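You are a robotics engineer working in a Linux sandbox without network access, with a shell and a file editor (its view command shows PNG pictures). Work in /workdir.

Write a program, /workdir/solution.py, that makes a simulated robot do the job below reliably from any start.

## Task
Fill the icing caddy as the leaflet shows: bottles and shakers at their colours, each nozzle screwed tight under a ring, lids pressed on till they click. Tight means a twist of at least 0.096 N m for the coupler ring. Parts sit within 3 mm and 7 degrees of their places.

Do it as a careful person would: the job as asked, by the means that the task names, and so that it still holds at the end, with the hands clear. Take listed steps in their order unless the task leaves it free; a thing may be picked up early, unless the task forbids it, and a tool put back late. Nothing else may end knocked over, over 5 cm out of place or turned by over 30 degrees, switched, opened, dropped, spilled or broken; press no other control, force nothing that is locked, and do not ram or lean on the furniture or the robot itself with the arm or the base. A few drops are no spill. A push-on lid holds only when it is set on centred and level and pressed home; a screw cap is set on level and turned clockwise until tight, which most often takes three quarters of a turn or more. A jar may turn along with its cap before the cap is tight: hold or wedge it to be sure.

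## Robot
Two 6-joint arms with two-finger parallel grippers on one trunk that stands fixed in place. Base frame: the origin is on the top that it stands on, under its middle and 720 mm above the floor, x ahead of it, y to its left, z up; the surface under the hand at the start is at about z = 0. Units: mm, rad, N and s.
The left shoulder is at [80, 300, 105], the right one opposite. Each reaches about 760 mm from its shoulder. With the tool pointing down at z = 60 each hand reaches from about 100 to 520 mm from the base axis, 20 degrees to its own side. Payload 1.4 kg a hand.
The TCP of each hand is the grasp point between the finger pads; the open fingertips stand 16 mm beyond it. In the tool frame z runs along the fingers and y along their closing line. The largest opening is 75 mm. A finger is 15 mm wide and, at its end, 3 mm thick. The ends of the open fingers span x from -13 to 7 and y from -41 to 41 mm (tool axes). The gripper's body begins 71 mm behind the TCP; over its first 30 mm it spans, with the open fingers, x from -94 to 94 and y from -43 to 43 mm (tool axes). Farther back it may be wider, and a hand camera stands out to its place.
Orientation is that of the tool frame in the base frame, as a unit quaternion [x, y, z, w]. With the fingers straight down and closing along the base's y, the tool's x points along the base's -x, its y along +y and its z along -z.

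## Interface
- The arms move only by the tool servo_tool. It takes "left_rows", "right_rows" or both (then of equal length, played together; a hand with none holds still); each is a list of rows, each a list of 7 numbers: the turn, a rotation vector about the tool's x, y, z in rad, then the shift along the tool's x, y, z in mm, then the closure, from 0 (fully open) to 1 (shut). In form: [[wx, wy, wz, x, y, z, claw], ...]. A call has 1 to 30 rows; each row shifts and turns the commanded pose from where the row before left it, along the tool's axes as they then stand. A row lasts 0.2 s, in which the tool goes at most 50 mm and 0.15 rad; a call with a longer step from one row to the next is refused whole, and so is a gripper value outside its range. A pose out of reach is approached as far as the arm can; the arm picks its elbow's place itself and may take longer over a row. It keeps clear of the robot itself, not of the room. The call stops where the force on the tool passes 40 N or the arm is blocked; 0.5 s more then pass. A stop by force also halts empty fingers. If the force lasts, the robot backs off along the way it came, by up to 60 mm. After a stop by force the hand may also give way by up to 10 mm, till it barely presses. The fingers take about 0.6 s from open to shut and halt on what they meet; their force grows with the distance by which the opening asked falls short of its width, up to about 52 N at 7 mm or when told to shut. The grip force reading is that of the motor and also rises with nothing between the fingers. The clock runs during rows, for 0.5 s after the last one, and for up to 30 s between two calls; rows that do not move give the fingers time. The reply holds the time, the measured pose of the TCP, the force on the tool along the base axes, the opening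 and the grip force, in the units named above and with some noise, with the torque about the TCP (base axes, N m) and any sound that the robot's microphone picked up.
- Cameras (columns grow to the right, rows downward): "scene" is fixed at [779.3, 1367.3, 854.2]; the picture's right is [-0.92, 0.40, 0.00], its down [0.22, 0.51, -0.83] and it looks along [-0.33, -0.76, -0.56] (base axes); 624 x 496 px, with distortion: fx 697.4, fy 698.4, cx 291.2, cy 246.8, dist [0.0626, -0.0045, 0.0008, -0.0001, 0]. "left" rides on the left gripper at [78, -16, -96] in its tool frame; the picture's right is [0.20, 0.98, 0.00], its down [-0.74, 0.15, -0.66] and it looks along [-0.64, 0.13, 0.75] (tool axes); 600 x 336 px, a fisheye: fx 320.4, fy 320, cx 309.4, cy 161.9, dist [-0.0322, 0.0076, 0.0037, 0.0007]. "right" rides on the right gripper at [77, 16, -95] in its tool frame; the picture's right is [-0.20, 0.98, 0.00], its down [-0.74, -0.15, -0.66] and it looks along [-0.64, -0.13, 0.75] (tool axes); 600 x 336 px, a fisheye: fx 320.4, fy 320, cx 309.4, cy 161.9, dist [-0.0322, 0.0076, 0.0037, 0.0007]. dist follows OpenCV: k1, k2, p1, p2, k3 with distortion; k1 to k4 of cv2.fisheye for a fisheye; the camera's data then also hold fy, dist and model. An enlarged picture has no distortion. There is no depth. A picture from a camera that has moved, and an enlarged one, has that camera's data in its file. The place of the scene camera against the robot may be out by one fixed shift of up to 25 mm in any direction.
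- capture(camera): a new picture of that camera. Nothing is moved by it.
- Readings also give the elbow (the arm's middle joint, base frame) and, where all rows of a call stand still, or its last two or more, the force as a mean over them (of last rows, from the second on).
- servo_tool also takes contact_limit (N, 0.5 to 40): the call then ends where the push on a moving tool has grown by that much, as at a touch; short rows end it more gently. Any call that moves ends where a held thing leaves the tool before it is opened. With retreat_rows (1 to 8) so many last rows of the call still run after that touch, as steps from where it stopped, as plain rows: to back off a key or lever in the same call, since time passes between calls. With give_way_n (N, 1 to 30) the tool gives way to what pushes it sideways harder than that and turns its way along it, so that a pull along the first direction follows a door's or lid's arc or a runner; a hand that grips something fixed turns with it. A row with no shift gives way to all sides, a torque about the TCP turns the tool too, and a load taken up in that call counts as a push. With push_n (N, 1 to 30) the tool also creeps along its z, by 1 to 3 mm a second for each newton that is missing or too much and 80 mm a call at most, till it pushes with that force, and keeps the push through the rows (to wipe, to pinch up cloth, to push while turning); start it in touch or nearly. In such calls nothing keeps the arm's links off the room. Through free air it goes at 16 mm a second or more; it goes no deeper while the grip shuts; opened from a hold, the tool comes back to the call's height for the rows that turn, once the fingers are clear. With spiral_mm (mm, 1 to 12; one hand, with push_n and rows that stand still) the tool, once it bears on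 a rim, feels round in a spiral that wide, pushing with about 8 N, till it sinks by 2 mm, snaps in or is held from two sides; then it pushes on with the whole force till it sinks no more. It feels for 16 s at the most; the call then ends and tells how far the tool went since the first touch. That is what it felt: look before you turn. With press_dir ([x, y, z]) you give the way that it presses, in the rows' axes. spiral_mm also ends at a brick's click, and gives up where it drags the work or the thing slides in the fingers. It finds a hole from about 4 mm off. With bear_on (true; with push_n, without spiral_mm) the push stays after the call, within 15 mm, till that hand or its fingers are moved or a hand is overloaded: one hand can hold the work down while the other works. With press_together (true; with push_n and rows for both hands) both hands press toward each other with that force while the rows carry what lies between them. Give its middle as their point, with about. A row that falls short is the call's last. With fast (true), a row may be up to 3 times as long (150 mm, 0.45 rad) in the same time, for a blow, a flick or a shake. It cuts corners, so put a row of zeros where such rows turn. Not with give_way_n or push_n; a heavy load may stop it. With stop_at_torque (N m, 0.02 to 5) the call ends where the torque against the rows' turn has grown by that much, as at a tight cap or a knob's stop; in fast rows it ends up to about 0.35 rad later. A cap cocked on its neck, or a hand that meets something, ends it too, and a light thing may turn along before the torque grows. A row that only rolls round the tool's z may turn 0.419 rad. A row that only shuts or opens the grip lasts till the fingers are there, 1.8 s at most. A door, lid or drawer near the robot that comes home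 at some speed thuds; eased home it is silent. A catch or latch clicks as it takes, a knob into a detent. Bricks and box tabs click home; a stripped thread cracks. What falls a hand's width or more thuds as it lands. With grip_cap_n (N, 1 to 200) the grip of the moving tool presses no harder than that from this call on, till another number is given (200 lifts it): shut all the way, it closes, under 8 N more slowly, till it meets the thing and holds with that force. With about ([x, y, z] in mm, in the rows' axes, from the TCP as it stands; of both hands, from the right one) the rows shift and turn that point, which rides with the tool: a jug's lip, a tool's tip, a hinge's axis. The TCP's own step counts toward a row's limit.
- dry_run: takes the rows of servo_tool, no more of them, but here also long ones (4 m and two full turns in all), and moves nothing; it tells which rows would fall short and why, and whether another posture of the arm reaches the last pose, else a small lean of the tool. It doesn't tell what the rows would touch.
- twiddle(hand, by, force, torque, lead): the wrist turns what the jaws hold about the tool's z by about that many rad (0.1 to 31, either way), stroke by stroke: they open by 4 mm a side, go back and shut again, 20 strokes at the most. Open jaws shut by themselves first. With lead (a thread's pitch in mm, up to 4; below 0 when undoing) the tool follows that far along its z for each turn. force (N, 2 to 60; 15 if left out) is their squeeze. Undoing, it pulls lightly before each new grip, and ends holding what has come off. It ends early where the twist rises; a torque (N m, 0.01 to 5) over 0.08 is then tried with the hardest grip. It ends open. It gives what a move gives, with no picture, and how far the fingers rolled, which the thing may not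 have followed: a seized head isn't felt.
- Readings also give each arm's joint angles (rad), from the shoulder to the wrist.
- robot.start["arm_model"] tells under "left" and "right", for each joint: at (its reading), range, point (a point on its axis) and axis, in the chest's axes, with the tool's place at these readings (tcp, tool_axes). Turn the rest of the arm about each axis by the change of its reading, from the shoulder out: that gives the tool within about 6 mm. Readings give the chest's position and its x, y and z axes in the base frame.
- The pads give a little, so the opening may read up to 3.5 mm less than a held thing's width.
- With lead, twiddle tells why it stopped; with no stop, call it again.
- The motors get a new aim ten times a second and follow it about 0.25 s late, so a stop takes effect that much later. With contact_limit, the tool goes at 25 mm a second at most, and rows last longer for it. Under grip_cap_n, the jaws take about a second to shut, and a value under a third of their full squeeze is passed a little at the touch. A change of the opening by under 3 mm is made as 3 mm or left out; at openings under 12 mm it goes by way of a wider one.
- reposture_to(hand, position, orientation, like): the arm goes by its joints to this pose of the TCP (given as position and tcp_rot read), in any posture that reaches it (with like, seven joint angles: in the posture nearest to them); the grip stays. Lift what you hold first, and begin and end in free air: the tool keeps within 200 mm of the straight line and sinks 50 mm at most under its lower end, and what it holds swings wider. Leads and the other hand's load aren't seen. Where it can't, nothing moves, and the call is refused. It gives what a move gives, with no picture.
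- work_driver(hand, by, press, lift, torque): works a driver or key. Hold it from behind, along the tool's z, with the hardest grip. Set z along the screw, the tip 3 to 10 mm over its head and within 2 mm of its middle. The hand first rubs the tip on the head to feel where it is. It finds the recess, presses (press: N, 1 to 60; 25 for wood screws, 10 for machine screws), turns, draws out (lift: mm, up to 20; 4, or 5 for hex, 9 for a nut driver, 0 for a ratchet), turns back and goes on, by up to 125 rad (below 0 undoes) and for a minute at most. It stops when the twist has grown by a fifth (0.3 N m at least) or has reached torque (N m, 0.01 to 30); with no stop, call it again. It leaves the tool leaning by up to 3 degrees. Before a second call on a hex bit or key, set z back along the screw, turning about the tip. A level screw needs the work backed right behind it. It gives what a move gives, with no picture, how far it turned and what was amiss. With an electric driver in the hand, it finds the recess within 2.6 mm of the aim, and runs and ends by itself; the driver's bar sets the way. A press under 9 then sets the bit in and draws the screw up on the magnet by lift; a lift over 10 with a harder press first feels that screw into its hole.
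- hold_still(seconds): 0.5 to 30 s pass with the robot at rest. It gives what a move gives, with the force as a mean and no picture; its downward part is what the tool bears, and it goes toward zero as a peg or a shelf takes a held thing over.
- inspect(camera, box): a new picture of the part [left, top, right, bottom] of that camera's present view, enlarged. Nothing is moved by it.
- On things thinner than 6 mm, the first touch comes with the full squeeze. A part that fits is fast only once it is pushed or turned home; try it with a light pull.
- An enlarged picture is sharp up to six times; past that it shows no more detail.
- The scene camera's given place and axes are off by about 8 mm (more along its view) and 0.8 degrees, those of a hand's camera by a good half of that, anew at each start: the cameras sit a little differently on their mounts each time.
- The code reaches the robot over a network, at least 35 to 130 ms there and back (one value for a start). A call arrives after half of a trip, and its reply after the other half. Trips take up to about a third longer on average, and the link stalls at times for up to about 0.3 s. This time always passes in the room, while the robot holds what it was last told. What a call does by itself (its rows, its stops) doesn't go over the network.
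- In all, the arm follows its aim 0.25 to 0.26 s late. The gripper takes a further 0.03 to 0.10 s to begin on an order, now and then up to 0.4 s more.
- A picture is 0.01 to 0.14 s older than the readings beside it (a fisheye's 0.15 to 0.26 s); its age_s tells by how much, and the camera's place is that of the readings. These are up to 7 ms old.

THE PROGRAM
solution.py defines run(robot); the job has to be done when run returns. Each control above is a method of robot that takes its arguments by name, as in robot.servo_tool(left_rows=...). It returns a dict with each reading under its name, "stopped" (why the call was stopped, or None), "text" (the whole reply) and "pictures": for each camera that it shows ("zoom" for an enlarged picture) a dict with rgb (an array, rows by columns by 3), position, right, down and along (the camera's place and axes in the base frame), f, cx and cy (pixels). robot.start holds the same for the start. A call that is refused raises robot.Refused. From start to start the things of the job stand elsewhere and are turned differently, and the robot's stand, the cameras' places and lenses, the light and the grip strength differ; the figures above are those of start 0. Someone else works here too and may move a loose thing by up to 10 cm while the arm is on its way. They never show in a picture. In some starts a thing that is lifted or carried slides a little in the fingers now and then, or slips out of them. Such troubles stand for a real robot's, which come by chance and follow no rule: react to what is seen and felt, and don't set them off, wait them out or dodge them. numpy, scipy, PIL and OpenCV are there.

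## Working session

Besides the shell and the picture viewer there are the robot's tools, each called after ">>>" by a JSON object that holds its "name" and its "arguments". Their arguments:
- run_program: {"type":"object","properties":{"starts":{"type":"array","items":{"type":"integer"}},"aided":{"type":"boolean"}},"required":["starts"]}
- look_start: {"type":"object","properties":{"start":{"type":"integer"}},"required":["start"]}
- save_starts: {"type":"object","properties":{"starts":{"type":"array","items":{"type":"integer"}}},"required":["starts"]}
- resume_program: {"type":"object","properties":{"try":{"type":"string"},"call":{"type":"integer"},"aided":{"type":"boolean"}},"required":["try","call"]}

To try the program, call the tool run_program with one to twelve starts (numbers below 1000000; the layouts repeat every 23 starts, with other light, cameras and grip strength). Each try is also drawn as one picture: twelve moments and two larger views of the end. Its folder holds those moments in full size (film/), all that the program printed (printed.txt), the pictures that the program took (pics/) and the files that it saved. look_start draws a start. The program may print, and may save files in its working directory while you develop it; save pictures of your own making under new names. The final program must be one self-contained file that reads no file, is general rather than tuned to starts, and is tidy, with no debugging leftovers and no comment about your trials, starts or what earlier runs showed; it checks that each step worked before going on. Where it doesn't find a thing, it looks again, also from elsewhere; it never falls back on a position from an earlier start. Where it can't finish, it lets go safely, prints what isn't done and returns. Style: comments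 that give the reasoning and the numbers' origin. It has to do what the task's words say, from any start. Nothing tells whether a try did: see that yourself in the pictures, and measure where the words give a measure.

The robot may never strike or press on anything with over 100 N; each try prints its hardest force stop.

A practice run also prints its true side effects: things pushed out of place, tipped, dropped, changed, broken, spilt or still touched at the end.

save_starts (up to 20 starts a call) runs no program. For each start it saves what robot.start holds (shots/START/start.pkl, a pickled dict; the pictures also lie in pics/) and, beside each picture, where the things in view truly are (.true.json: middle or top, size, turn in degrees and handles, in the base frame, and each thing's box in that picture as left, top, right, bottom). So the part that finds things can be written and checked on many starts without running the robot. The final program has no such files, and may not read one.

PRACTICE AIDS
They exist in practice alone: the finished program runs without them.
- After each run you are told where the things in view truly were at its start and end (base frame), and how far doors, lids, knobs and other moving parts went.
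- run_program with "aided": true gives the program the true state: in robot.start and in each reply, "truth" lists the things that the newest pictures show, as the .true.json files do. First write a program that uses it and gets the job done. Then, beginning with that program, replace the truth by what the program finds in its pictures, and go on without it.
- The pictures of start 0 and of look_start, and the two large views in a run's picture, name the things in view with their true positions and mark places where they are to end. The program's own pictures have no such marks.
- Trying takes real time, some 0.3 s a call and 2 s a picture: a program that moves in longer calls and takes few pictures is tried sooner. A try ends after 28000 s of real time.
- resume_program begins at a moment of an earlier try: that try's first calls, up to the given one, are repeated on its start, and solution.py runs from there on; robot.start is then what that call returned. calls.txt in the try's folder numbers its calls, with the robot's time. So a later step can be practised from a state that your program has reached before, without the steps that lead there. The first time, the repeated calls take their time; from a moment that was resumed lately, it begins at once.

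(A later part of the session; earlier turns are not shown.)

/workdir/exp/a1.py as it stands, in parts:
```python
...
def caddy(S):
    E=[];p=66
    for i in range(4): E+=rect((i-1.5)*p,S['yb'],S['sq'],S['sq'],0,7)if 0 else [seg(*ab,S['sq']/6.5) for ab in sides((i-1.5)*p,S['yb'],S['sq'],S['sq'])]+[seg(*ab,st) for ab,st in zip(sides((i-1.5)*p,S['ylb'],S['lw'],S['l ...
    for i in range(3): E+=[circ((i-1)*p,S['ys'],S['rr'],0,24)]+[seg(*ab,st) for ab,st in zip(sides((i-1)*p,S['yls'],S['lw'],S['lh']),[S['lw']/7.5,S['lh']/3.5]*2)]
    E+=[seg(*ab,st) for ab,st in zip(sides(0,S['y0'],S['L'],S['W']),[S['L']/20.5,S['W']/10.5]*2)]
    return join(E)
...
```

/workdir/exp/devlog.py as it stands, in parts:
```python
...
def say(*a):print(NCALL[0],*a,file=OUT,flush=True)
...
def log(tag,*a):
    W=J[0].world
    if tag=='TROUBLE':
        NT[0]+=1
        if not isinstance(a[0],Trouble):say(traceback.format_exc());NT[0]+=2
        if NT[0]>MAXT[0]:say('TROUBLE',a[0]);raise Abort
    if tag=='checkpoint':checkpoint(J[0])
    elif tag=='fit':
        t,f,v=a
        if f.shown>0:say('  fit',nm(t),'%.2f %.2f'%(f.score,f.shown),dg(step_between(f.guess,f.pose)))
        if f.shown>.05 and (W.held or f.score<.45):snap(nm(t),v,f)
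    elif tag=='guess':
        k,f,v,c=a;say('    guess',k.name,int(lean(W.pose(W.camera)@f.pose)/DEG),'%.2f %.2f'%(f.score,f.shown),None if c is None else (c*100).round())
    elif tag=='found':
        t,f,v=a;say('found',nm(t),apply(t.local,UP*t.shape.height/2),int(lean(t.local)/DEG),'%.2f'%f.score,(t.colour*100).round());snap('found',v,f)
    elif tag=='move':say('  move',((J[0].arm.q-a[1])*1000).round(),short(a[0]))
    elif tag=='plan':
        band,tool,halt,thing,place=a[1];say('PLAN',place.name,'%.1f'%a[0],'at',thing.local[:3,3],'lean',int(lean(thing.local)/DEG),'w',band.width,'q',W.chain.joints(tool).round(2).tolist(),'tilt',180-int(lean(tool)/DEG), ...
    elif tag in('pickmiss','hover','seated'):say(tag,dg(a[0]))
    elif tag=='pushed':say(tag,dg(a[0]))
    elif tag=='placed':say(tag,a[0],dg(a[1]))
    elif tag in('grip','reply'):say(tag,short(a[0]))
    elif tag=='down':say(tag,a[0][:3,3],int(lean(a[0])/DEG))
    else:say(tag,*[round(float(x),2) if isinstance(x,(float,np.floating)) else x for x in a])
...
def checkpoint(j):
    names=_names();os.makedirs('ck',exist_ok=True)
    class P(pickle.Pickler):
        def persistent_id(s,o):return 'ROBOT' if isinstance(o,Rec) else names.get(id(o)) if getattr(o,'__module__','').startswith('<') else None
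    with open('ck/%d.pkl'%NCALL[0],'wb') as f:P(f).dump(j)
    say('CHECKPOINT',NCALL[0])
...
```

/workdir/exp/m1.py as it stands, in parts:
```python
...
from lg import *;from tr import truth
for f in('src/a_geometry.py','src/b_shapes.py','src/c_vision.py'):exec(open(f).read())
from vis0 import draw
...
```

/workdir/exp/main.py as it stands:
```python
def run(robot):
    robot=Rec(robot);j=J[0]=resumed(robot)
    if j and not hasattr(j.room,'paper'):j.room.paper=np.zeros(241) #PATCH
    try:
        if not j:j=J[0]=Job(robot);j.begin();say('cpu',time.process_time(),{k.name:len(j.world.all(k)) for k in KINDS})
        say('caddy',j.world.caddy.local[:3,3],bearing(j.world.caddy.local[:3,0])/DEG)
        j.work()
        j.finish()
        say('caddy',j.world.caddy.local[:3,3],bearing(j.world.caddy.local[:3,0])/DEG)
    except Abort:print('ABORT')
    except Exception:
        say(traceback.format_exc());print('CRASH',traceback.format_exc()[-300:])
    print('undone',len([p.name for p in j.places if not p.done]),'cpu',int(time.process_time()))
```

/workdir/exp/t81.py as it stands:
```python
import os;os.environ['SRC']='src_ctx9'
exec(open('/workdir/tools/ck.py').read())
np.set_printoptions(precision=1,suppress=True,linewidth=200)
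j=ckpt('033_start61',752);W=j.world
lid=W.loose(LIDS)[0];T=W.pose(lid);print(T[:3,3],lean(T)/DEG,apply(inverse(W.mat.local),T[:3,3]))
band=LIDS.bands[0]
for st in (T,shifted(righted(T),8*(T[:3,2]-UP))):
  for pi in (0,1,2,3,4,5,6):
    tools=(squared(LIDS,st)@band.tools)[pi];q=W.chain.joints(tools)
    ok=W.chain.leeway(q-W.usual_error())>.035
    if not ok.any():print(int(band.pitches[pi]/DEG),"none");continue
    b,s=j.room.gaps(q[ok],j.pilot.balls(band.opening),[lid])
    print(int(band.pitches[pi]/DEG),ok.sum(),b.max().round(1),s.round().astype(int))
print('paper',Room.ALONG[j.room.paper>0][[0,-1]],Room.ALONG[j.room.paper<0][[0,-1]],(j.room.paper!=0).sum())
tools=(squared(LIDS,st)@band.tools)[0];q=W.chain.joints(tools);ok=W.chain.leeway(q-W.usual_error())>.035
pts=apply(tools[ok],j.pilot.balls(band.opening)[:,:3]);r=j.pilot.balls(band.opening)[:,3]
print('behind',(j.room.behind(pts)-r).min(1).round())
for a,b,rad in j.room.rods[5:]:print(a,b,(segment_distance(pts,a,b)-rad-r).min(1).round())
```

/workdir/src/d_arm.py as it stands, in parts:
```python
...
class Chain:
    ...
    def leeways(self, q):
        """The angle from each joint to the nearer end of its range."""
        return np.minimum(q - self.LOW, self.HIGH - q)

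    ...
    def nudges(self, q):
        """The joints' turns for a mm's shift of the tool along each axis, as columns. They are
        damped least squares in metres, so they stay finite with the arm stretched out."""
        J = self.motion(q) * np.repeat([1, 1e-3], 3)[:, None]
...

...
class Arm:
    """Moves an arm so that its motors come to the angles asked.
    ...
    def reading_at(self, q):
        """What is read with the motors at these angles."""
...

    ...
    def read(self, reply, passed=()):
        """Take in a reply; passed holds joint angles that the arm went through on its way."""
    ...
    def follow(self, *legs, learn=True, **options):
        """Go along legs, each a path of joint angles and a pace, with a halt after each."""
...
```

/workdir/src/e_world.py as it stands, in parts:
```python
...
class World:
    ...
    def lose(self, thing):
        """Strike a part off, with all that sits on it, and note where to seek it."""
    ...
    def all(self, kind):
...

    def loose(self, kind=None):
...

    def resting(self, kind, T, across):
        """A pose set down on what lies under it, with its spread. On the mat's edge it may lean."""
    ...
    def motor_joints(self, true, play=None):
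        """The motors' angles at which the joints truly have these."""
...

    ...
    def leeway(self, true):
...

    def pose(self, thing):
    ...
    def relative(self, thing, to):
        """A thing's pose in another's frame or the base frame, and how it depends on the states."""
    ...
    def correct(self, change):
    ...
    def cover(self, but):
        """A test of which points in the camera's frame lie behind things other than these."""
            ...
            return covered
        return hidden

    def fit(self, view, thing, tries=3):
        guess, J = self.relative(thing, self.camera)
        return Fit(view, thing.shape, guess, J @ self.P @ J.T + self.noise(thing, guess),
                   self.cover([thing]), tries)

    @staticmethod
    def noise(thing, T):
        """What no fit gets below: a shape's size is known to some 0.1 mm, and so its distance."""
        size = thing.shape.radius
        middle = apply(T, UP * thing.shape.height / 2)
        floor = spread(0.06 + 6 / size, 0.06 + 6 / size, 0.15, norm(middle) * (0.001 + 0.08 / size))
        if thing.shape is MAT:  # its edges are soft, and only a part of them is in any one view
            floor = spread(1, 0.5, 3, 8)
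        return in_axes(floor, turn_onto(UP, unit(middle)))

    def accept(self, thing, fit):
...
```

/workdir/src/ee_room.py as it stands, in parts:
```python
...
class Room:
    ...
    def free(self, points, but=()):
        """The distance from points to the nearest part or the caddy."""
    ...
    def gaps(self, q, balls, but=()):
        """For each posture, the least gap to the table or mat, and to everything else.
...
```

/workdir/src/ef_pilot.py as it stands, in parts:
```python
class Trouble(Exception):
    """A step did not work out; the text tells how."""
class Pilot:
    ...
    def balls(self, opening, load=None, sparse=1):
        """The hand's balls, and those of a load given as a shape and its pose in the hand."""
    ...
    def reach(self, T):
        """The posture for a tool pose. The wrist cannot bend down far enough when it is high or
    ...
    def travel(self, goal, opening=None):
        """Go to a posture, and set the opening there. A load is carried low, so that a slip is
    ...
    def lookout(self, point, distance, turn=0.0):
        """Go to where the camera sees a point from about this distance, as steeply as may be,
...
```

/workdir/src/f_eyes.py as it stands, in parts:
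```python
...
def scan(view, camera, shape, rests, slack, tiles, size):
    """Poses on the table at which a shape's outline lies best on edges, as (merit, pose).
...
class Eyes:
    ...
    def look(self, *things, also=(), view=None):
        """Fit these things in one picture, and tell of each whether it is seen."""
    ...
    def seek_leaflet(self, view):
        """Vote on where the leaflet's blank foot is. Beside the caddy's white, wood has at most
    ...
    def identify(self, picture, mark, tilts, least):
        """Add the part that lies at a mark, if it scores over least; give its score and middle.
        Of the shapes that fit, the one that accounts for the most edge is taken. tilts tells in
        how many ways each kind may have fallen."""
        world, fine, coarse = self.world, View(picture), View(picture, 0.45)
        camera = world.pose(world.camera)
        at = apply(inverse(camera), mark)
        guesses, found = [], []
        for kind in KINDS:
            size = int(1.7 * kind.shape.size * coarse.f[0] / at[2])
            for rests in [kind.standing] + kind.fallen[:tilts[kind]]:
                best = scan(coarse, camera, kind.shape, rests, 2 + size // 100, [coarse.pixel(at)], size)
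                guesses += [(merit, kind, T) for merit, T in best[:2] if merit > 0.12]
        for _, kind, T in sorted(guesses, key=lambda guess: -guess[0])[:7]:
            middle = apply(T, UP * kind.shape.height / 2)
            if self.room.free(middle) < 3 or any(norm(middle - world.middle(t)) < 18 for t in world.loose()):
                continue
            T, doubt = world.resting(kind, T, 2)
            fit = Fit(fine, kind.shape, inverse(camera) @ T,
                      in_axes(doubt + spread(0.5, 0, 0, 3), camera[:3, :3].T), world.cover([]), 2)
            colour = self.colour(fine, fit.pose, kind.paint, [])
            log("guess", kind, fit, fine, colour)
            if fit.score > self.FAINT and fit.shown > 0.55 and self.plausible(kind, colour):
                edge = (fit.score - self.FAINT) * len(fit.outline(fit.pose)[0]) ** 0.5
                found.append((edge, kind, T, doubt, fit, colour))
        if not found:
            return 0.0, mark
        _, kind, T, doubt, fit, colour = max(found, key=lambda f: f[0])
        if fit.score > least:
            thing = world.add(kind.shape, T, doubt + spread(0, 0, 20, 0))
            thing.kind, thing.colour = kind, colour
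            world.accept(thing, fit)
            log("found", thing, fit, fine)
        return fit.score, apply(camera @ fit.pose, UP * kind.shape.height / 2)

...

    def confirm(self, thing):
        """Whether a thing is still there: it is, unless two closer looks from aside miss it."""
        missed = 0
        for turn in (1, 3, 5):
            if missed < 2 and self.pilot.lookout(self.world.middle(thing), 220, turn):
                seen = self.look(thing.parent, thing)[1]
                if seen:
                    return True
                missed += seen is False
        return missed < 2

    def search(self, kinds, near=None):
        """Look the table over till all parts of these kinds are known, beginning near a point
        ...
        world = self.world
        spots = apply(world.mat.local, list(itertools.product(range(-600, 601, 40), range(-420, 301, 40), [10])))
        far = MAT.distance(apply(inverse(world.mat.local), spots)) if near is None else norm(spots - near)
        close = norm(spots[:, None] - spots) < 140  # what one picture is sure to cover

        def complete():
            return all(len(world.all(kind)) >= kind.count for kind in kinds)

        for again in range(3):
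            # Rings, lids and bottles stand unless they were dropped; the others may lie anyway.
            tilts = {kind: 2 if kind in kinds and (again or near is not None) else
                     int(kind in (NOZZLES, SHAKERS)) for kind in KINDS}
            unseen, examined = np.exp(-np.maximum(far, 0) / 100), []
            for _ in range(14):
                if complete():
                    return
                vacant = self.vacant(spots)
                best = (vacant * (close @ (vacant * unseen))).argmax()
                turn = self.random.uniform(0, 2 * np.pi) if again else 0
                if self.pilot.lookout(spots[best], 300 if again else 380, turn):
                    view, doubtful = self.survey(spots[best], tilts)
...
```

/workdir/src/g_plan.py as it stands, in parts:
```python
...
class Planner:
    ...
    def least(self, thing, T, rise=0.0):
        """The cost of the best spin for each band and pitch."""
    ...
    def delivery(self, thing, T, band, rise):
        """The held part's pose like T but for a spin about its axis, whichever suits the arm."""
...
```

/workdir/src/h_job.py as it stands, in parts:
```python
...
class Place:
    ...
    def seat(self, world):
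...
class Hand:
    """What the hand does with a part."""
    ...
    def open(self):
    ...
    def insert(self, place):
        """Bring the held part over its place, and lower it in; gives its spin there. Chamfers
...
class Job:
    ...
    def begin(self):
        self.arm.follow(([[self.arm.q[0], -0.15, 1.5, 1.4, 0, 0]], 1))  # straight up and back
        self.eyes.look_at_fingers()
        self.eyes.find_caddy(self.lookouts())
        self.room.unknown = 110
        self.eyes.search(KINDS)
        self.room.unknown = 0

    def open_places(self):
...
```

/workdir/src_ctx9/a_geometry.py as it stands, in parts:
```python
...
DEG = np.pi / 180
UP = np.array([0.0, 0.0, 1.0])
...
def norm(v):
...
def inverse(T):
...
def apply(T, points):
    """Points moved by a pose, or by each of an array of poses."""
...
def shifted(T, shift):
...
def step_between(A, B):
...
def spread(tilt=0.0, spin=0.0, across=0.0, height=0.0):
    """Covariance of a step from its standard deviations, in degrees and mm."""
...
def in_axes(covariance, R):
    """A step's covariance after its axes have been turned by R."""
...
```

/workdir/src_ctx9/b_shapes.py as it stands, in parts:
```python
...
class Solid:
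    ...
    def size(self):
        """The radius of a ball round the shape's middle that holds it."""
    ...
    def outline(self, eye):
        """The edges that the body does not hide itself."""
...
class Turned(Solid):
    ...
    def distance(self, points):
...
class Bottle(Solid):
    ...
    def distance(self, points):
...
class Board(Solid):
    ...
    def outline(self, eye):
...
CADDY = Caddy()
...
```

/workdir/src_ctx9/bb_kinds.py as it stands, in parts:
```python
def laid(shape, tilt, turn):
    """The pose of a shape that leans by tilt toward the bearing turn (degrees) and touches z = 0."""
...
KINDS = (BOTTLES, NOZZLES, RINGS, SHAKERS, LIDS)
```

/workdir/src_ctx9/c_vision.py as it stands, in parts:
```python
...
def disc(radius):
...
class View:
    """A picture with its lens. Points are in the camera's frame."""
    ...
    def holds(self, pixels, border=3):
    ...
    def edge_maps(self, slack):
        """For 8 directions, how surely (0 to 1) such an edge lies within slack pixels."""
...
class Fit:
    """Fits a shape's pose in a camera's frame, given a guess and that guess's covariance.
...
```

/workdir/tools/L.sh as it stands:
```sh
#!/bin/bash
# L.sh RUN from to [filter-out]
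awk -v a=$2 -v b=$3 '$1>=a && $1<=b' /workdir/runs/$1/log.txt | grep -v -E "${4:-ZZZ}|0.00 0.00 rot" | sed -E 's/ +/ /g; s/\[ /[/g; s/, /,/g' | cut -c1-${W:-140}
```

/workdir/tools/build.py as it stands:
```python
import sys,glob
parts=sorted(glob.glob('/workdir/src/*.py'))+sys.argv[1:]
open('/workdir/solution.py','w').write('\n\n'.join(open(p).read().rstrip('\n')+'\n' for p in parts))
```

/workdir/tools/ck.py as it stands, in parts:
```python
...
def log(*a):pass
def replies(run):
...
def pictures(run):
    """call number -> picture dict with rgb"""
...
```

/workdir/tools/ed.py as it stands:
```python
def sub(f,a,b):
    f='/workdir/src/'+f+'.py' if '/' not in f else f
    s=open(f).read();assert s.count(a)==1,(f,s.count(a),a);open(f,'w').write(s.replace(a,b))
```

```bash
cd /workdir && sed -i "s/^print('paper.*//; s/^j=ckpt('033_start61',752);W=j.world/j=ckpt('033_start61',752);W=j.world;j.room.paper=np.where(abs(Room.ALONG)<212,1,-1)/" exp/t81.py && OPENBLAS_NUM_THREADS=1 python3 exp/t81.py | tail -15; grep -E "TROUBLE|PLAN.*bottle [0-9]|found bottle|slipped" runs/033_start64/log.txt | grep -v "nozzle\|ring" | cut -c1-130; W=150 tools/L.sh 033_start64 126 140 "Caddy|guess" | head -24
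```

```text
14 3 1.9 [-29 -39 -44]
-21 9 3.3 [-67 -72 -77 -83 -58 -58 -59 -61 -63]
21 4 1.8 [-25 -31 -26 -42]
0 17 -0.5 [-58 -45 -34 -24 -16 -21 -29 -38 -49 -60 -72 -82 -90 -93 -90 -81 -70]
-7 15 -0.6 [-56 -50 -44 -38 -33 -46 -51 -57 -62 -66 -69 -70 -68 -66 -61]
7 11 -0.5 [-52 -35 -20  -7  -2 -18 -14 -27 -42 -58 -76]
-14 15 -0.6 [-46 -47 -47 -48 -48 -48 -48 -47 -47 -46 -46 -45 -45 -45 -46]
14 8 -0.5 [ -3   8   0 -12   1 -15 -33 -53]
-21 15 -0.6 [-32 -38 -45 -51 -57 -44 -39 -33 -29 -25 -22 -20 -20 -24 -26]
21 8 -0.5 [-13 -13 -17  -3  15  -2 -22 -45]
behind [42. 31. 27. 32. 32. 27. 46. 36. 30. 41. 60. 76. 87. 82. 78. 78. 59.]
[  79.6 -296.2  105. ] [  99.3 -292.3  368.3] [119. 101.  86.  77.  76.  82.  85.  75.  73.  78.  74.  73.  80.  94. 114. 127. 127.]
[  99.3 -292.3  368.3] [ 346.8 -243.8  364.2] [119. 125. 132. 140. 146. 152. 138. 131. 124. 118. 113. 110. 108. 107. 108. 110. 114.]
[ 346.8 -243.8  364.2] [ 345.8 -244.   290.2] [ 62.  70.  79.  88.  97. 104. 104.  96.  87.  78.  70.  62.  56.  52.  51.  52.  56.]
[ 345.8 -244.   290.2] [ 299.1 -243.   124.6] [-11.   3.   7.   9.   2. -18.   9.   7.   1. -14. -33. -45. -44. -40. -45. -44. -31.]
9 found bottle [765.4 461.9  49. ] 0 0.73 [88. 46. 10.]
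10 found bottle [725.  528.4  46.8] 0 0.78 [54. 80. 27.]
12 found bottle [600.2 433.6  49. ] 0 0.85 [84. 41. 36.]
13 found bottle [725.4 379.7  49. ] 0 0.74 [44. 59. 68.]
59 PLAN pink bottle 9.2 at [602.6 435.1   6. ] lean 0 w 40 q [0.27, 0.99, 0.67, 1.03, 0.15, 0.3] tilt 29 halt (array([439.9, 367.9
79 PLAN pink bottle 1.7 at [440.9 368.    6.1] lean 0 w 40 q [0.18, 0.41, 1.58, 0.92, -0.0, -0.0] tilt 14 halt None
104 PLAN blue bottle 11.5 at [727.7 380.1   6. ] lean 0 w 24.6 q [0.13, 0.99, 0.83, 0.36, 0.07, 0.05] tilt 56 halt (array([440.6, 
124 PLAN blue bottle 1.6 at [444.1 367.6   6. ] lean 0 w 40 q [0.16, 0.55, 1.39, 1.1, 0.02, 0.18] tilt 7 halt None
134 TROUBLE a bottle slipped out of the fingers
285 found bottle [627.  590.1  20.9] 87 0.43 [76. 61. 25.]
285 PLAN green bottle 12.2 at [729.8 529.    4.6] lean 0 w 24.6 q [0.29, 1.12, 0.67, 0.28, -0.18, -0.09] tilt 63 halt (array([440.
301 PLAN green bottle 1.2 at [440.6 368.7   6. ] lean 0 w 40 q [0.2, 0.52, 1.42, 1.09, -0.05, -0.4] tilt 8 halt None
330 PLAN orange bottle 13.1 at [770.2 461.8   6. ] lean 0 w 24.6 q [0.23, 1.12, 0.76, 0.04, 0.01, 0.01] tilt 71 halt (array([440.9
348 PLAN orange bottle 1.4 at [441.9 368.4   6. ] lean 0 w 40 q [0.25, 0.62, 1.28, 1.25, 0.0, -0.64] tilt 1 halt None
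372 PLAN blue bottle 13.7 at [657.6 619.9  19.1] lean 87 w 40 q [0.43, 0.99, 0.93, 0.46, -0.23, -0.28] tilt 46 halt (array([439.8,
376 TROUBLE a bottle is no longer where it was
573 TROUBLE no bottle is to be found within reach
764 TROUBLE no bottle is to be found within reach
1322 TROUBLE the place of the red shaker is not as it should be
1344 TROUBLE the place of the red shaker is not as it should be
126 fit bottle 0.79 0.93 rot [0.4 -1.9 2. ] xyz [-0.9 0.8 1. ]
127 move [7. 0. -2. -7. 2. 11.] t 192.1 F [0.6,1.0,0.9] M [-0.03,0.06,0.03] open 51.6 gf 0.1 
128 move [-2. -5. 7. -6. -0. -1.] t 194.9 F [-0.2,-0.8,1.0] M [-0.04,0.0,0.0] open 51.6 gf 0.0 
129 fit bottle 0.71 1.00 rot [0.1 -0.1 0.2] xyz [-0.6 -0.9 -0.5]
129 pickmiss rot [0. -0.3 0.3] xyz [0.3 1.1 -0.6]
130 grip t 196.5 F [0.8,-0.1,4.0] M [-0.02,0.04,-0.01] open 39.8 gf 21.5 
131 move [3. 7. -3. 2. 3. 1.] t 198.6 F [-0.3,0.4,-1.8] M [0.01,-0.03,0.04] open 39.8 gf 21.0 
132 fit bottle 0.68 0.96 rot [-0.1 -0.4 0.4] xyz [0.1 0.2 0. ]
133 route 13 15.28
134 move [229. -56. -45. 42. 76. 751.] t 202.3 F [1.3,0.0,0.3] M [-0.05,-0.02,0.01] open 0.0 gf 44.1 stopped in row 6 (left hand): the held thing left
134 TROUBLE a bottle slipped out of the fingers
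136 move [2. 4. -17. 11. 8. 6.] t 205.6 F [-1.1,0.0,-1.6] M [0.03,0.01,0.0] open 0.0 gf 43.6 
136 route 10 140.14
137 move [-5. -8. 10. -2. -4. -5.] t 210.3 F [0.6,0.5,-0.9] M [0.04,0.04,0.01] open 0.0 gf 43.3 
138 fit bottle 0.66 0.91 rot [0.3 -0.2 -0.2] xyz [0.1 0.4 0.2]
138 CHECKPOINT 138
138 route 10 186.8
139 move [3. -9. 20. -10. 3. 2.] t 214.4 F [1.4,0.5,0.5] M [0.01,0.01,0.01] open 0.0 gf 43.7 
140 fit Board 0.88 0.13 rot [-0. -0. -0.] xyz [-0.2 0.6 -0.6]
140 fit shaker 0.83 0.82 rot [-0.8 0.6 -1.7] xyz [0.6 0.3 1.9]
140 fit nozzle 0.58 1.00 rot [-0. -0.1 -0.1] xyz [0.4 -0.2 -0.7]
140 fit nozzle 0.52 0.35 rot [-0. 0. -0.] xyz [-0.1 -0.3 -0.1]
140 fit nozzle 0.62 1.00 rot [-0.2 -0. 0.1] xyz [1. 0.3 0.9]
```

```bash
cd /workdir && ls -d runs/0[1-3]*_start* | wc -l; for f in runs/0*_start*/log.txt; do r=$(echo $f | cut -d/ -f2); n=$(grep -c " PLAN" $f); grep -B2 "slipped out" $f | grep -E "move|slipped" | tail -4 | sed -E "s/ +/ /g; s/F \[.*open/open/" | cut -c1-150 | sed "s/^/$r($n) /"; done | head -30; for f in runs/03[23]_start*/log.txt; do grep -c " PLAN" $f; done | tr '\n' ' '
```

```text
69
022_start0(73) 184 move [ 11. 225. -336. 112. -23. -14.] t 209.5 open 0.0 gf 40.1 stopped in row 8 (left hand): the held thing left the tool; the commanded pose is n
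022_start0(73) 184 TROUBLE a bottle slipped out of the fingers
022_start8(24) 304 move [1258. -635. 993. -363. -6. -776.] t 350.8 open 0.0 gf 0.0 stopped in row 5 (left hand): the held thing left the tool; the commanded pose is 
022_start8(24) 304 TROUBLE a nozzle slipped out of the fingers
033_start57(18) 251 move [ 656. 222. -393. 192. 47. 464.] t 399.4 open 0.0 gf 43.9 stopped in row 7 (left hand): the held thing left the tool; the commanded pose is n
033_start57(18) 251 TROUBLE a bottle slipped out of the fingers
033_start64(17) 134 move [229. -56. -45. 42. 76. 751.] t 202.3 open 0.0 gf 44.1 stopped in row 6 (left hand): the held thing left the tool; the commanded pose is now 
033_start64(17) 134 TROUBLE a bottle slipped out of the fingers
26 25 20 22 24 19 15 25 23 23 23 18 18 11 13 20 17 25 
```

```bash
cd /workdir && python3 - <<'EOF'
import sys;sys.argv=['']
import os;os.environ['SRC']='src_ctx9'
exec(open('/workdir/tools/ck.py').read())
R,pic=pictures('033_start64')
ims=[pic(n)['rgb'] for n in (138,)]
import glob
fl=sorted(glob.glob('/workdir/runs/033_start64/film/*'));print(fl[-3:])
cv2.imwrite('/tmp/a.png',ims[0][...,::-1])
EOF
python3 tools/mont.py /tmp/m.png 2 0.8 /tmp/a.png $(ls runs/033_start64/film/* | sed -n 3p)
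```

```text
['/workdir/runs/033_start64/film/09_1492s.png', '/workdir/runs/033_start64/film/10_1935s.png', '/workdir/runs/033_start64/film/11_2264s.png']
```

View /tmp/m.png

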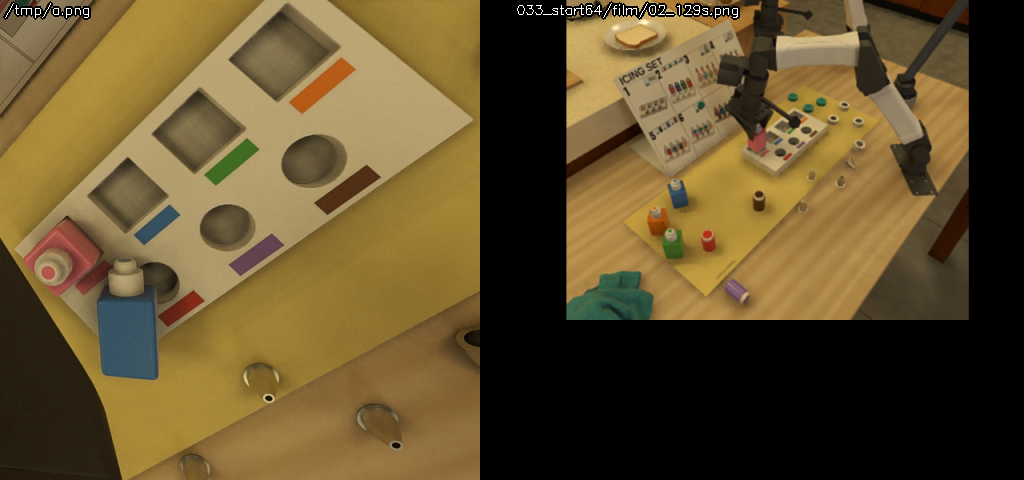

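```bash
cd /workdir && cat > /tmp/e3.py <<'EOF'
import sys;sys.path.insert(0,'/workdir/tools')
from ed import sub
sub('c_vision','''    @staticmethod
    def way(normals):
''','''    def blot(self, pixels):
        """Forget the edges within three pixels of these."""
        hit = np.zeros(self.size[::-1], np.uint8)
        hit[tuple(np.round(pixels[self.holds(pixels, 0), ::-1]).astype(int).T)] = 1
        self.maps = {0: self.edge_maps(0) * (1 - cv2.dilate(hit, disc(3)))}

    @staticmethod
    def way(normals):
''')
sub('f_eyes','''        """Add the part that lies at a mark, if it scores over least; give its score and middle.
        Of the shapes that fit, the one that accounts for the most edge is taken. tilts tells in
        how many ways each kind may have fallen."""
        world, fine, coarse = self.world, View(picture), View(picture, 0.45)
        camera = world.pose(world.camera)
        at = apply(inverse(camera), mark)
        guesses, found = [], []
''','''        """Add the part that lies at a mark, if it scores over least; give its score and middle.
        tilts tells in how many ways each kind may have fallen."""
        world, coarse = self.world, View(picture, 0.45)
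        camera = world.pose(world.camera)
        at, guesses = apply(inverse(camera), mark), []
''')
sub('f_eyes','''        for _, kind, T in sorted(guesses, key=lambda guess: -guess[0])[:7]:
            middle = apply(T, UP * kind.shape.height / 2)
            if self.room.free(middle) < 3 or any(norm(middle - world.middle(t)) < 18 for t in world.loose()):
                continue
            T, doubt = world.resting(kind, T, 2)
            fit = Fit(fine, kind.shape, inverse(camera) @ T,
                      in_axes(doubt + spread(0.5, 0, 0, 3), camera[:3, :3].T), world.cover([]), 2)
            colour = self.colour(fine, fit.pose, kind.paint, [])
            log("guess", kind, fit, fine, colour)
''','''        guesses.sort(key=lambda guess: -guess[0])
        return self.adopt(View(picture), [(kind, *world.resting(kind, T, 2)) for _, kind, T in guesses[:7]], least)

    def adopt(self, view, guesses, least):
        """Fit guesses, each a kind, a pose and its covariance. The one that accounts for the most
        edge is added if it scores over least. Gives its score and middle."""
        world, found = self.world, []
        camera = world.pose(world.camera)
        for kind, T, doubt in guesses:
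            middle = apply(T, UP * kind.shape.height / 2)
            if self.room.free(middle) < 3 or any(norm(middle - world.middle(t)) < 18 for t in world.loose()):
                continue
            fit = Fit(view, kind.shape, inverse(camera) @ T,
                      in_axes(doubt + spread(0.5, 0, 0, 3), camera[:3, :3].T), world.cover([]), 2)
            colour = self.colour(view, fit.pose, kind.paint, [])
            log("guess", kind, fit, view, colour)
''')
sub('f_eyes','''            return 0.0, mark
''','''            return 0.0, None
''')
sub('f_eyes','''            log("found", thing, fit, fine)
''','''            log("found", thing, fit, view)
''')
sub('f_eyes','''    def confirm(self, thing):
''','''    def seek_on_caddy(self, kind, near):
        """Seek a dropped part that lies on the caddy or leans on it, beginning at the end near a
        point. The edges of all that is known are blotted out, as the pockets look like parts."""
        world = self.world
        rests = [shifted(T, UP * CADDY.height) for T in sum(kind.fallen, kind.standing)]
        rests += [shifted(laid(kind.shape, tilt, turn), UP * 8)
                  for tilt in (15, 35, 55, 75, 115, 140) for turn in range(0, 360, 20)]
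        ends = apply(world.caddy.local, [[x, 0, CADDY.height] for x in (-75, 75)])
        for turn, end in itertools.product((0, 4), ends[np.argsort(norm(ends - near))]):
            if len(world.all(kind)) < kind.count and self.pilot.lookout(end, 290, turn):
                picture = self.picture([end], 0.5)
                fine, coarse = View(picture), View(picture, 0.45)
                self.look(world.caddy, *world.loose(), view=fine)
                for thing in world.things:
                    coarse.blot(coarse.outline(thing.shape, world.relative(thing, world.camera)[0])[1])
                tiles = itertools.product(*(range(n // 8, n, n // 4) for n in coarse.size))
                best = scan(coarse, world.pose(world.camera), kind.shape, rests, 3, tiles, coarse.size[0] // 4)
                score, _ = self.adopt(fine, [(kind, T, spread(7, 10, 3, 6)) for _, T in best], self.SEEN)
                if score > self.SEEN and not self.confirm(world.things[-1]):
                    world.things.pop()

    def find_leaflet(self):
        """Look at those stretches of the mat's back edge that no survey has shown."""
        for x in (-220, 220, 0):
            point = apply(self.world.mat.local, [x, 180, 20])
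            if np.mean(self.room.paper[np.abs(Room.ALONG - x) < 110] != 0) < 0.6 and self.pilot.lookout(point, 380):
                view = View(self.picture([point], 0.6))
                self.look(self.world.caddy, view=view)
                self.seek_leaflet(view)

    def confirm(self, thing):
''')
sub('f_eyes','''                seen = self.look(thing.parent, thing)[1]
''','''                seen = self.look(thing.parent or self.world.caddy, thing)[1]
''')
sub('f_eyes','''        for again in range(3):
            # Rings''','''        for again in range(3):
            # What was dropped over the caddy is sought there first, else after a round on the table.
            if near is not None and again == (world.caddy.shape.distance(apply(inverse(world.caddy.local), near)) > 40):
                self.seek_on_caddy(kinds[0], near)
            # Rings''')
sub('h_job','''        self.eyes.search(KINDS)
''','''        self.eyes.search(KINDS)
        self.eyes.find_leaflet()
''')
sub('/workdir/exp/devlog.py','''    if tag=='checkpoint':checkpoint(J[0])''','''    if tag=='checkpoint':checkpoint(J[0]);say('errors',(W.errors[:12]/DEG).round(2).tolist(),W.errors[24:26]/DEG,W.errors[26:],'sd',np.sqrt(np.diag(W.P)[26:29]),'lag',(J[0].arm.lag-Arm.LAG)*1e3,'off',J[0].arm.offset*1e3)''')
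sub('/workdir/exp/main.py','''    if j and not hasattr(j.room,'paper'):j.room.paper=np.zeros(241) #PATCH
''','')
EOF
python3 /tmp/e3.py && python3 tools/build.py exp/devlog.py exp/main.py && python3 tools/lint.py && cat > exp/t83.py <<'EOF'
exec(open('/workdir/tools/ck.py').read())
R=replies('033_start47')
class Rb:start=R[0];Refused=Exception
j=Job(Rb);W=j.world
print(W.errors[26:],np.sqrt(np.diag(W.P))[26:29],step_between(j.arm.tool,W.pose(W.hand)))
W.errors[26:]=[24,-10,5];W.correct(np.zeros(len(W.P)))
q=np.array([[.2,1,e,1,.1,.3] for e in (.45,.55,.7,.9,1.2)])
r=j.arm.reading_at(q);print(r,np.abs(r+j.arm.chain.nudges(r)@j.arm.shift-q).max(1)*1e3,W.leeways(q))
W.errors[26:]=[-24,-10,5];W.correct(np.zeros(len(W.P)))
q=np.array([[.2,1,e,1,.1,.3] for e in (.7,.9,1.1,1.2,1.3)])
r=j.arm.reading_at(q);print(r,np.abs(r+j.arm.chain.nudges(r)@j.arm.shift-q).max(1)*1e3,W.leeways(q))
t=time.time();W.leeway(np.tile(q,(200,1)));print(time.time()-t)
t=time.time();[W.pose(W.hand) for _ in range(100)];print((time.time()-t)/100)
print(W.leeway(q[0]))
EOF
OPENBLAS_NUM_THREADS=1 python3 exp/t83.py
```

```text
attr? P copy 1390
unused ['__getattr__', 'persistent_id', 'persistent_load']
[ 2.7  -0.05  0.06] [12.52  8.54 12.6 ] [ 0.    0.    0.   -0.01  0.   -0.  ]
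[[0.23 0.84 0.76 0.85 0.12 0.32]
 [0.23 0.86 0.83 0.87 0.12 0.32]
 [0.23 0.88 0.94 0.89 0.11 0.33]
 [0.23 0.9  1.1  0.9  0.11 0.33]
 [0.23 0.93 1.35 0.92 0.1  0.33]] [8.96 1.56 0.12 0.01 0.  ] [[ 2.27  1.1  -0.06  0.57  1.42  1.74]
 [ 2.27  1.1   0.01  0.57  1.42  1.73]
 [ 2.27  1.1   0.1   0.57  1.42  1.73]
 [ 2.27  1.1   0.22  0.57  1.43  1.73]
 [ 2.27  1.1   0.4   0.57  1.44  1.73]]
[[ 0.21  1.4  -0.09  1.39  0.1   0.31]
 [ 0.21  1.4   0.11  1.39  0.1   0.31]
 [ 0.21  1.21  0.71  1.18  0.1   0.31]
 [ 0.21  1.16  0.91  1.13  0.1   0.31]
 [ 0.21  1.13  1.06  1.11  0.1   0.31]] [1279.75 1696.22    4.91    0.16    0.01] [[ 2.29  0.67 -0.96  0.15  1.44  1.75]
 [ 2.29  0.67 -0.86  0.15  1.44  1.75]
 [ 2.29  0.85 -0.19  0.34  1.43  1.75]
 [ 2.29  0.91  0.03  0.4   1.44  1.75]
 [ 2.29  0.93  0.15  0.42  1.44  1.75]]
0.013111591339111328
0.0004101371765136719
-0.9572479049422444
```

```bash
cd /workdir && cat > exp/drop.py <<'EOF'
# practice only: let go of some parts over the caddy, to exercise the search for them
START=int(os.getcwd().split('start')[-1]);_rng=np.random.default_rng(START)
DROPS=DROPLIST.get(START,[]);_count={}
_insert=Hand.insert
def insert(self,place):
    k=place.kind.name;_count[k]=_count.get(k,0)+1
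    if (k,_count[k]) in DROPS:
        W,P,t=self.world,self.pilot,self.world.held
        spin=self.planner.delivery(t,place.seat(W),self.band,place.entry+3)
        at=apply(inverse(W.caddy.local),spin[:3,3]);side=1 if at[0]<0 else -1
        pts=[apply(W.caddy.local,[np.clip(at[0]+x,-135,135),y,28+25]) for x,y in zip(_rng.uniform(-50,50,40),_rng.uniform(-70,0,40))]
        for p in pts:
            try:
                T=pose(spin[:3,:3],p)@inverse(t.local);q=P.reach(T)
                if min(g[0] for g in P.room.gaps(q[None],P.balls(self.band.opening,(t.shape,t.local))))<12:continue
                P.travel(q);break
            except Trouble:continue
        say('DROP',k,W.middle(t));self.arm.closure=1-self.band.opening/75
        way=W.caddy.local[:3,0]*side*20
        self.arm.follow(([W.motor_joints(P.reach(shifted(T,way+UP*10)))],0.6))
        W.lose(t);raise Trouble('dropped on purpose')
    return _insert(self,place)
Hand.insert=insert
EOF
cat > exp/cfg.py <<'EOF'
DROPLIST={64:[('bottle',1),('bottle',3)],1:[('bottle',1),('bottle',2)]}
_adv=Job.advance
def adv(self,places):
    if sum(p.done for p in self.places)>=2:raise Abort
    return _adv(self,places)
Job.advance=adv
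EOF
python3 tools/build.py exp/devlog.py exp/cfg.py exp/drop.py exp/main.py
```

```text
(no output)
```

>>> {"name": "run_program", "arguments": {"starts": [64,1,60]}}

```text
start 64: the program ran to its end; ended at 294 s after 182 calls; force stops 0; side effects: none; picture: runs/037_start64/film.png
truly, at the start (base frame, mm): sprinkle shaker middle [575.0, 642.0, 16.0], turned -134.0 degrees; icing bottle middle [593.0, 435.0, 49.0], turned 86.0 degrees; icing nozzle middle [395.0, 423.0, 16.0], turned 133.0 degrees; icing bottle middle [717.0, 380.0, 49.0], turned 108.0 degrees; icing nozzle middle [354.0, 323.0, 22.0], turned 146.0 degrees; icing bottle middle [717.0, 528.0, 49.0], turned 88.0 degrees; icing nozzle middle [278.0, 346.0, 16.0], turned 17.0 degrees; icing bottle middle [758.0, 462.0, 49.0], turned 177.0 degrees; icing nozzle middle [231.0, 284.0, 8.0], turned -142.0 degrees; sprinkle shaker middle [638.0, 520.0, 32.0], turned 59.0 degrees; sprinkle shaker middle [510.0, 412.0, 32.0], turned -69.0 degrees; coupler ring middle [244.0, 88.0, 14.0], turned -135.0 degrees; coupler ring middle [193.0, 22.0, 14.0], turned 90.0 degrees; coupler ring middle [192.0, 207.0, 11.0], turned 12.0 degrees; coupler ring middle [168.0, 107.0, 14.0], turned -25.0 degrees; shaker lid middle [313.0, 21.0, 13.0], turned 137.0 degrees
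truly, at the end (base frame, mm): sprinkle shaker middle [575.0, 642.0, 16.0], turned -134.0 degrees; icing bottle middle [502.0, 221.0, 55.0], turned 45.0 degrees; icing nozzle middle [395.0, 423.0, 16.0], turned 133.0 degrees; icing bottle middle [457.0, 176.0, 55.0], turned 45.0 degrees; icing nozzle middle [354.0, 323.0, 22.0], turned 146.0 degrees; icing bottle middle [717.0, 528.0, 49.0], turned 88.0 degrees; icing nozzle middle [278.0, 346.0, 16.0], turned 17.0 degrees; icing bottle middle [758.0, 462.0, 49.0], turned 177.0 degrees; icing nozzle middle [231.0, 284.0, 8.0], turned -142.0 degrees; sprinkle shaker middle [638.0, 520.0, 32.0], turned 59.0 degrees; sprinkle shaker middle [510.0, 412.0, 32.0], turned -69.0 degrees; coupler ring middle [244.0, 88.0, 14.0], turned -135.0 degrees; coupler ring middle [193.0, 22.0, 14.0], turned 90.0 degrees; coupler ring middle [192.0, 207.0, 11.0], turned 12.0 degrees; coupler ring middle [168.0, 107.0, 14.0], turned -25.0 degrees; shaker lid middle [313.0, 21.0, 13.0], turned 137.0 degrees
dropped on purpose
dropped on purpose
ABORT
undone 16 cpu 30

start 1: the program ran to its end; ended at 255 s after 153 calls; force stops 0; side effects: none; picture: runs/037_start1/film.png
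truly, at the start (base frame, mm): sprinkle shaker middle [620.0, 528.0, 32.0], turned -82.0 degrees; icing bottle middle [496.0, 334.0, 49.0], turned 37.0 degrees; icing nozzle middle [406.0, 314.0, 22.0], turned 42.0 degrees; icing bottle middle [681.0, 315.0, 49.0], turned -100.0 degrees; icing nozzle middle [271.0, 354.0, 16.0], turned -169.0 degrees; icing bottle middle [636.0, 453.0, 49.0], turned -87.0 degrees; icing nozzle middle [223.0, 222.0, 22.0], turned -70.0 degrees; icing bottle middle [718.0, 400.0, 49.0], turned -135.0 degrees; icing nozzle middle [223.0, 166.0, 22.0], turned -135.0 degrees; sprinkle shaker middle [507.0, 577.0, 16.0], turned 43.0 degrees; sprinkle shaker middle [444.0, 395.0, 32.0], turned 51.0 degrees; coupler ring middle [209.0, 53.0, 14.0], turned -135.0 degrees; coupler ring middle [159.0, 4.0, 14.0], turned -135.0 degrees; coupler ring middle [174.0, 193.0, 11.0], turned -53.0 degrees; coupler ring middle [122.0, 81.0, 14.0], turned 40.0 degrees; shaker lid middle [258.0, 4.0, 13.0], turned -135.0 degrees
truly, at the end (base frame, mm): sprinkle shaker middle [620.0, 528.0, 32.0], turned -82.0 degrees; icing bottle middle [466.0, 185.0, 55.0], turned -45.0 degrees; icing nozzle middle [406.0, 314.0, 22.0], turned 42.0 degrees; icing bottle middle [681.0, 315.0, 49.0], turned -100.0 degrees; icing nozzle middle [271.0, 354.0, 16.0], turned -169.0 degrees; icing bottle middle [376.0, 95.0, 55.0], turned -135.0 degrees; icing nozzle middle [223.0, 222.0, 22.0], turned -70.0 degrees; icing bottle middle [718.0, 400.0, 49.0], turned -135.0 degrees; icing nozzle middle [223.0, 166.0, 22.0], turned -135.0 degrees; sprinkle shaker middle [507.0, 577.0, 16.0], turned 43.0 degrees; sprinkle shaker middle [444.0, 395.0, 32.0], turned 51.0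 degrees; coupler ring middle [209.0, 53.0, 14.0], turned -135.0 degrees; coupler ring middle [159.0, 4.0, 14.0], turned -135.0 degrees; coupler ring middle [174.0, 193.0, 11.0], turned -53.0 degrees; coupler ring middle [122.0, 81.0, 14.0], turned 40.0 degrees; shaker lid middle [258.0, 4.0, 13.0], turned -135.0 degrees
dropped on purpose
dropped on purpose
ABORT
undone 16 cpu 27

start 60: the program ran to its end; ended at 235 s after 156 calls; force stops 0; side effects: none; picture: runs/037_start60/film.png
truly, at the start (base frame, mm): sprinkle shaker middle [548.0, 616.0, 16.0], turned -130.0 degrees; icing bottle middle [597.0, 400.0, 49.0], turned -135.0 degrees; icing nozzle middle [392.0, 305.0, 22.0], turned 158.0 degrees; icing bottle middle [697.0, 300.0, 49.0], turned 11.0 degrees; icing nozzle middle [340.0, 286.0, 22.0], turned 54.0 degrees; icing bottle middle [658.0, 460.0, 49.0], turned -135.0 degrees; icing nozzle middle [137.0, 226.0, 16.0], turned 82.0 degrees; icing bottle middle [684.0, 406.0, 49.0], turned 138.0 degrees; icing nozzle middle [145.0, 202.0, 8.0], turned 38.0 degrees; sprinkle shaker middle [533.0, 513.0, 32.0], turned -134.0 degrees; sprinkle shaker middle [475.0, 356.0, 32.0], turned -79.0 degrees; coupler ring middle [209.0, 53.0, 14.0], turned -135.0 degrees; coupler ring middle [133.0, -11.0, 14.0], turned 68.0 degrees; coupler ring middle [182.0, 105.0, 14.0], turned -30.0 degrees; coupler ring middle [60.0, 148.0, 8.0], turned 47.0 degrees; shaker lid middle [258.0, 4.0, 13.0], turned -135.0 degrees
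truly, at the end (base frame, mm): sprinkle shaker middle [548.0, 616.0, 16.0], turned -130.0 degrees; icing bottle middle [466.0, 185.0, 55.0], turned 135.0 degrees; icing nozzle middle [392.0, 305.0, 22.0], turned 158.0 degrees; icing bottle middle [697.0, 300.0, 49.0], turned 11.0 degrees; icing nozzle middle [340.0, 286.0, 22.0], turned 54.0 degrees; icing bottle middle [658.0, 460.0, 49.0], turned -135.0 degrees; icing nozzle middle [137.0, 226.0, 16.0], turned 82.0 degrees; icing bottle middle [331.0, 50.0, 55.0], turned 135.0 degrees; icing nozzle middle [145.0, 202.0, 8.0], turned 38.0 degrees; sprinkle shaker middle [533.0, 513.0, 32.0], turned -134.0 degrees; sprinkle shaker middle [475.0, 356.0, 32.0], turned -79.0 degrees; coupler ring middle [209.0, 53.0, 14.0], turned -135.0 degrees; coupler ring middle [133.0, -11.0, 14.0], turned 68.0 degrees; coupler ring middle [182.0, 105.0, 14.0], turned -30.0 degrees; coupler ring middle [60.0, 148.0, 8.0], turned 47.0 degrees; shaker lid middle [258.0, 4.0, 13.0], turned -135.0 degrees
ABORT
undone 16 cpu 23
```

```bash
cd /workdir; for s in 64 1 60; do echo == $s; grep -E "DROP|found bottle|PLAN|TROUBLE|pickmiss|hover|^[0-9]+ caddy" runs/037_start$s/log.txt | sed -E 's/ +/ /g; s/\[ /[/g; s/, /,/g; s/rot \[[^]]*\] xyz//; s/ q \[[^,]*,[^,]*,([^,]*),[^]]*\]/ e\1/; s/array//' | cut -c1-95 | paste -sd';' | fold -w 4000; grep errors runs/037_start$s/log.txt | tail -1| sed -E 's/ +/ /g'; done
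```

```text
== 64
5 caddy 0.87 0.97;10 found bottle [716.8 519.4 49. ] 0 0.79 [54. 80. 27.];12 found bottle [759.1 453. 49. ] 0 0.76 [88. 46. 11.];13 found bottle [592.6 425.1 49. ] 0 0.86 [84. 41. 36.];14 found bottle [717.7 370.3 49. ] 0 0.77 [41. 58. 70.];54 caddy [409.8 167.2 6.2] -135.13813959422524;54 PLAN pink bottle 9.6 at [594.8 425.6 6. ] lean 0 w 24.6 e1.1 tilt 35 halt (([431.9,358.6,6. ;60 pickmiss  [0.5 0.9 0.6];71 PLAN pink bottle 1.7 at [434.3 359. 6.1] lean 0 w 40 e1.62 tilt 14 halt None;77 pickmiss  [2.9 -0.2 2.6];79 pickmiss  [-0.4 0.4 -0.4];83 DROP bottle [414.7 235.3 99.8];84 TROUBLE dropped on purpose;90 found bottle [413.6 236.3 75.4] 0 0.79 [84. 42. 36.];92 PLAN pink bottle 1.8 at [413.8 235.9 33.3] lean 0 w 40 e1.62 tilt 15 halt None;98 pickmiss  [-1.5 0.4 0.8];106 hover  [-0.7 -0.1 25.3];112 PLAN blue bottle 11.8 at [719.6 370.5 6. ] lean 0 w 24.6 e0.94 tilt 57 halt (([432.1,358.2,;118 pickmiss  [0.4 1.4 4.8];120 pickmiss  [-0.9 0.2 -1.9];122 pickmiss  [-0.8 0. 0.8];133 PLAN blue bottle 1.6 at [435.2 359.3 6. ] lean 0 w 40 e1.46 tilt 8 halt None;139 pickmiss  [1.3 1.7 -1.1];141 pickmiss  [0.9 -0.1 0.5];145 DROP bottle [384.3 182. 100.8];146 TROUBLE dropped on purpose;152 found bottle [382.9 183. 76.2] 0 0.87 [43. 60. 67.];154 PLAN blue bottle 1.6 at [382.7 182.9 33.8] lean 0 w 40 e1.57 tilt 7 halt None;160 pickmiss  [-2.3 2.1 -4.1];162 pickmiss  [3.4 -1.5 0.9];164 pickmiss  [-0.5 1.1 0.6];172 hover  [-1.3 0.7 25.7];174 hover  [1.2 -0.4 26.5];176 hover  [0. 0.5 25.8]
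182 errors [0.08, 0.75, -1.62, -0.94, 1.07, 2.88, 0.0, 0.02, 0.08, 0.16, 0.65, 0.0] [ 0. -0.8] [-7.8 -9.3 -1.5] sd [2.1 2.6 1.7] lag [-1.7 3. 1. -0.2 -1.4 -2.1] off [-0.8 1.9 -5.5 0.1 -3.8 1.5]
== 1
5 caddy 0.89 0.99;10 found bottle [719.1 404.1 49. ] 0 0.81 [87. 47. 13.];11 found bottle [495.8 335.7 49. ] 0 0.85 [82. 42. 38.];12 found bottle [635.9 456. 49. ] 0 0.77 [50. 82. 27.];26 found bottle [677.7 312.3 49. ] 0 0.79 [51. 60. 62.];52 caddy [373.8 140. 6.1] -134.92347660791222;52 PLAN pink bottle 1.3 at [496.8 333.3 6. ] lean 0 w 40 e1.06 tilt 8 halt None;58 pickmiss  [-0.4 0.2 -3.8];60 pickmiss  [-0.4 -0.8 0.3];64 DROP bottle [422. 226.7 100.2];65 TROUBLE dropped on purpose;71 found bottle [420.4 227.9 75.3] 0 0.80 [83. 42. 37.];73 PLAN pink bottle 1.3 at [420.4 227.5 33.1] lean 0 w 40 e1.45 tilt 8 halt None;79 pickmiss  [0.3 0.3 -0.1];83 DROP bottle [411.5 221.2 102.9];84 TROUBLE dropped on purpose;90 found bottle [410.5 223.1 75.7] 0 0.82 [83. 42. 37.];92 PLAN pink bottle 1.3 at [410.6 222.8 33.5] lean 0 w 40 e1.49 tilt 8 halt None;98 pickmiss  [-0.6 0. -2. ];100 pickmiss  [-1. -0.2 -0.2];108 hover  [-2.7 1.3 25.1];110 hover  [0.2 -0.8 26.8];116 PLAN green bottle 9.9 at [637.9 453.6 6. ] lean 0 w 40 e1.0 tilt 43 halt (([523.4,310.2,6. ;121 pickmiss  [-1.6 -1.3 0.6];132 PLAN green bottle 1.4 at [523.8 309.6 6.1] lean 0 w 40 e0.73 tilt 7 halt None;137 pickmiss  [1.1 0.1 0.4];145 hover  [-1.7 0.9 26.2];147 hover  [0.2 -0.4 28.6]
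153 errors [0.16, 0.47, -0.95, 4.18, 0.16, 0.65, 0.0, 0.03, 0.09, 0.47, 0.64, 0.0] [-0.1 -0.8] [15.2 -0.7 -3.9] sd [2.2 3.2 2. ] lag [-1.6 -1.1 -3.9 1.1 -2.4 -2. ] off [-2.6 -7.9 12.4 -5.9 -1.4 -6. ]
== 60
5 caddy 0.88 0.97;11 found bottle [592.4 424.5 49. ] 0 0.77 [81. 44. 38.];12 found bottle [651.7 485.9 49. ] 0 0.84 [49. 82. 30.];13 found bottle [680.4 432.2 49. ] 0 0.79 [86. 48. 18.];28 found bottle [687.4 319.6 46.2] 1 0.76 [42. 59. 69.];67 caddy [371.3 157.5 6.2] -134.14497626854074;67 PLAN pink bottle 9.4 at [591.5 419.6 6. ] lean 0 w 24.6 e0.81 tilt 29 halt (([549.9,298.8,6.;73 pickmiss  [-0.7 0.3 -0.6];84 PLAN pink bottle 1.9 at [549.6 299.7 6. ] lean 0 w 40 e0.77 tilt 14 halt None;90 pickmiss  [2.7 0.6 8.3];92 pickmiss  [-0.3 0. 4. ];94 pickmiss  [0.2 -0.8 1.7];102 hover  [-1.6 0.7 25.2];104 hover  [-0.9 1.6 26.4];106 hover  [-0.4 -0.2 29.1];112 PLAN orange bottle 10.7 at [680.4 427.1 6. ] lean 0 w 24.6 e0.92 tilt 49 halt (([496.1,457.;118 pickmiss  [-0.2 0.5 -0.1];129 PLAN orange bottle 1.4 at [498.4 458.3 6.1] lean 0 w 40 e0.76 tilt 7 halt None;135 pickmiss  [4.4 1.6 2.3];137 pickmiss  [1.4 -0.2 0.3];146 hover  [0.4 -0.9 27.6];148 hover  [-1.2 -0.5 27.1];150 hover  [-0.1 -0. 26. ]
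156 errors [0.4, 0.84, -0.54, 4.58, -1.69, 2.93, 0.0, 0.05, 0.09, 0.22, 1.17, 0.0] [ 0.2 -1.4] [15.3 7.9 -3.8] sd [2. 2.4 2.1] lag [ 0.6 2.3 7. -0.2 -2.5 -0.6] off [ 1.7 -3.4 -3.2 -1.5 1.3 -1. ]
```

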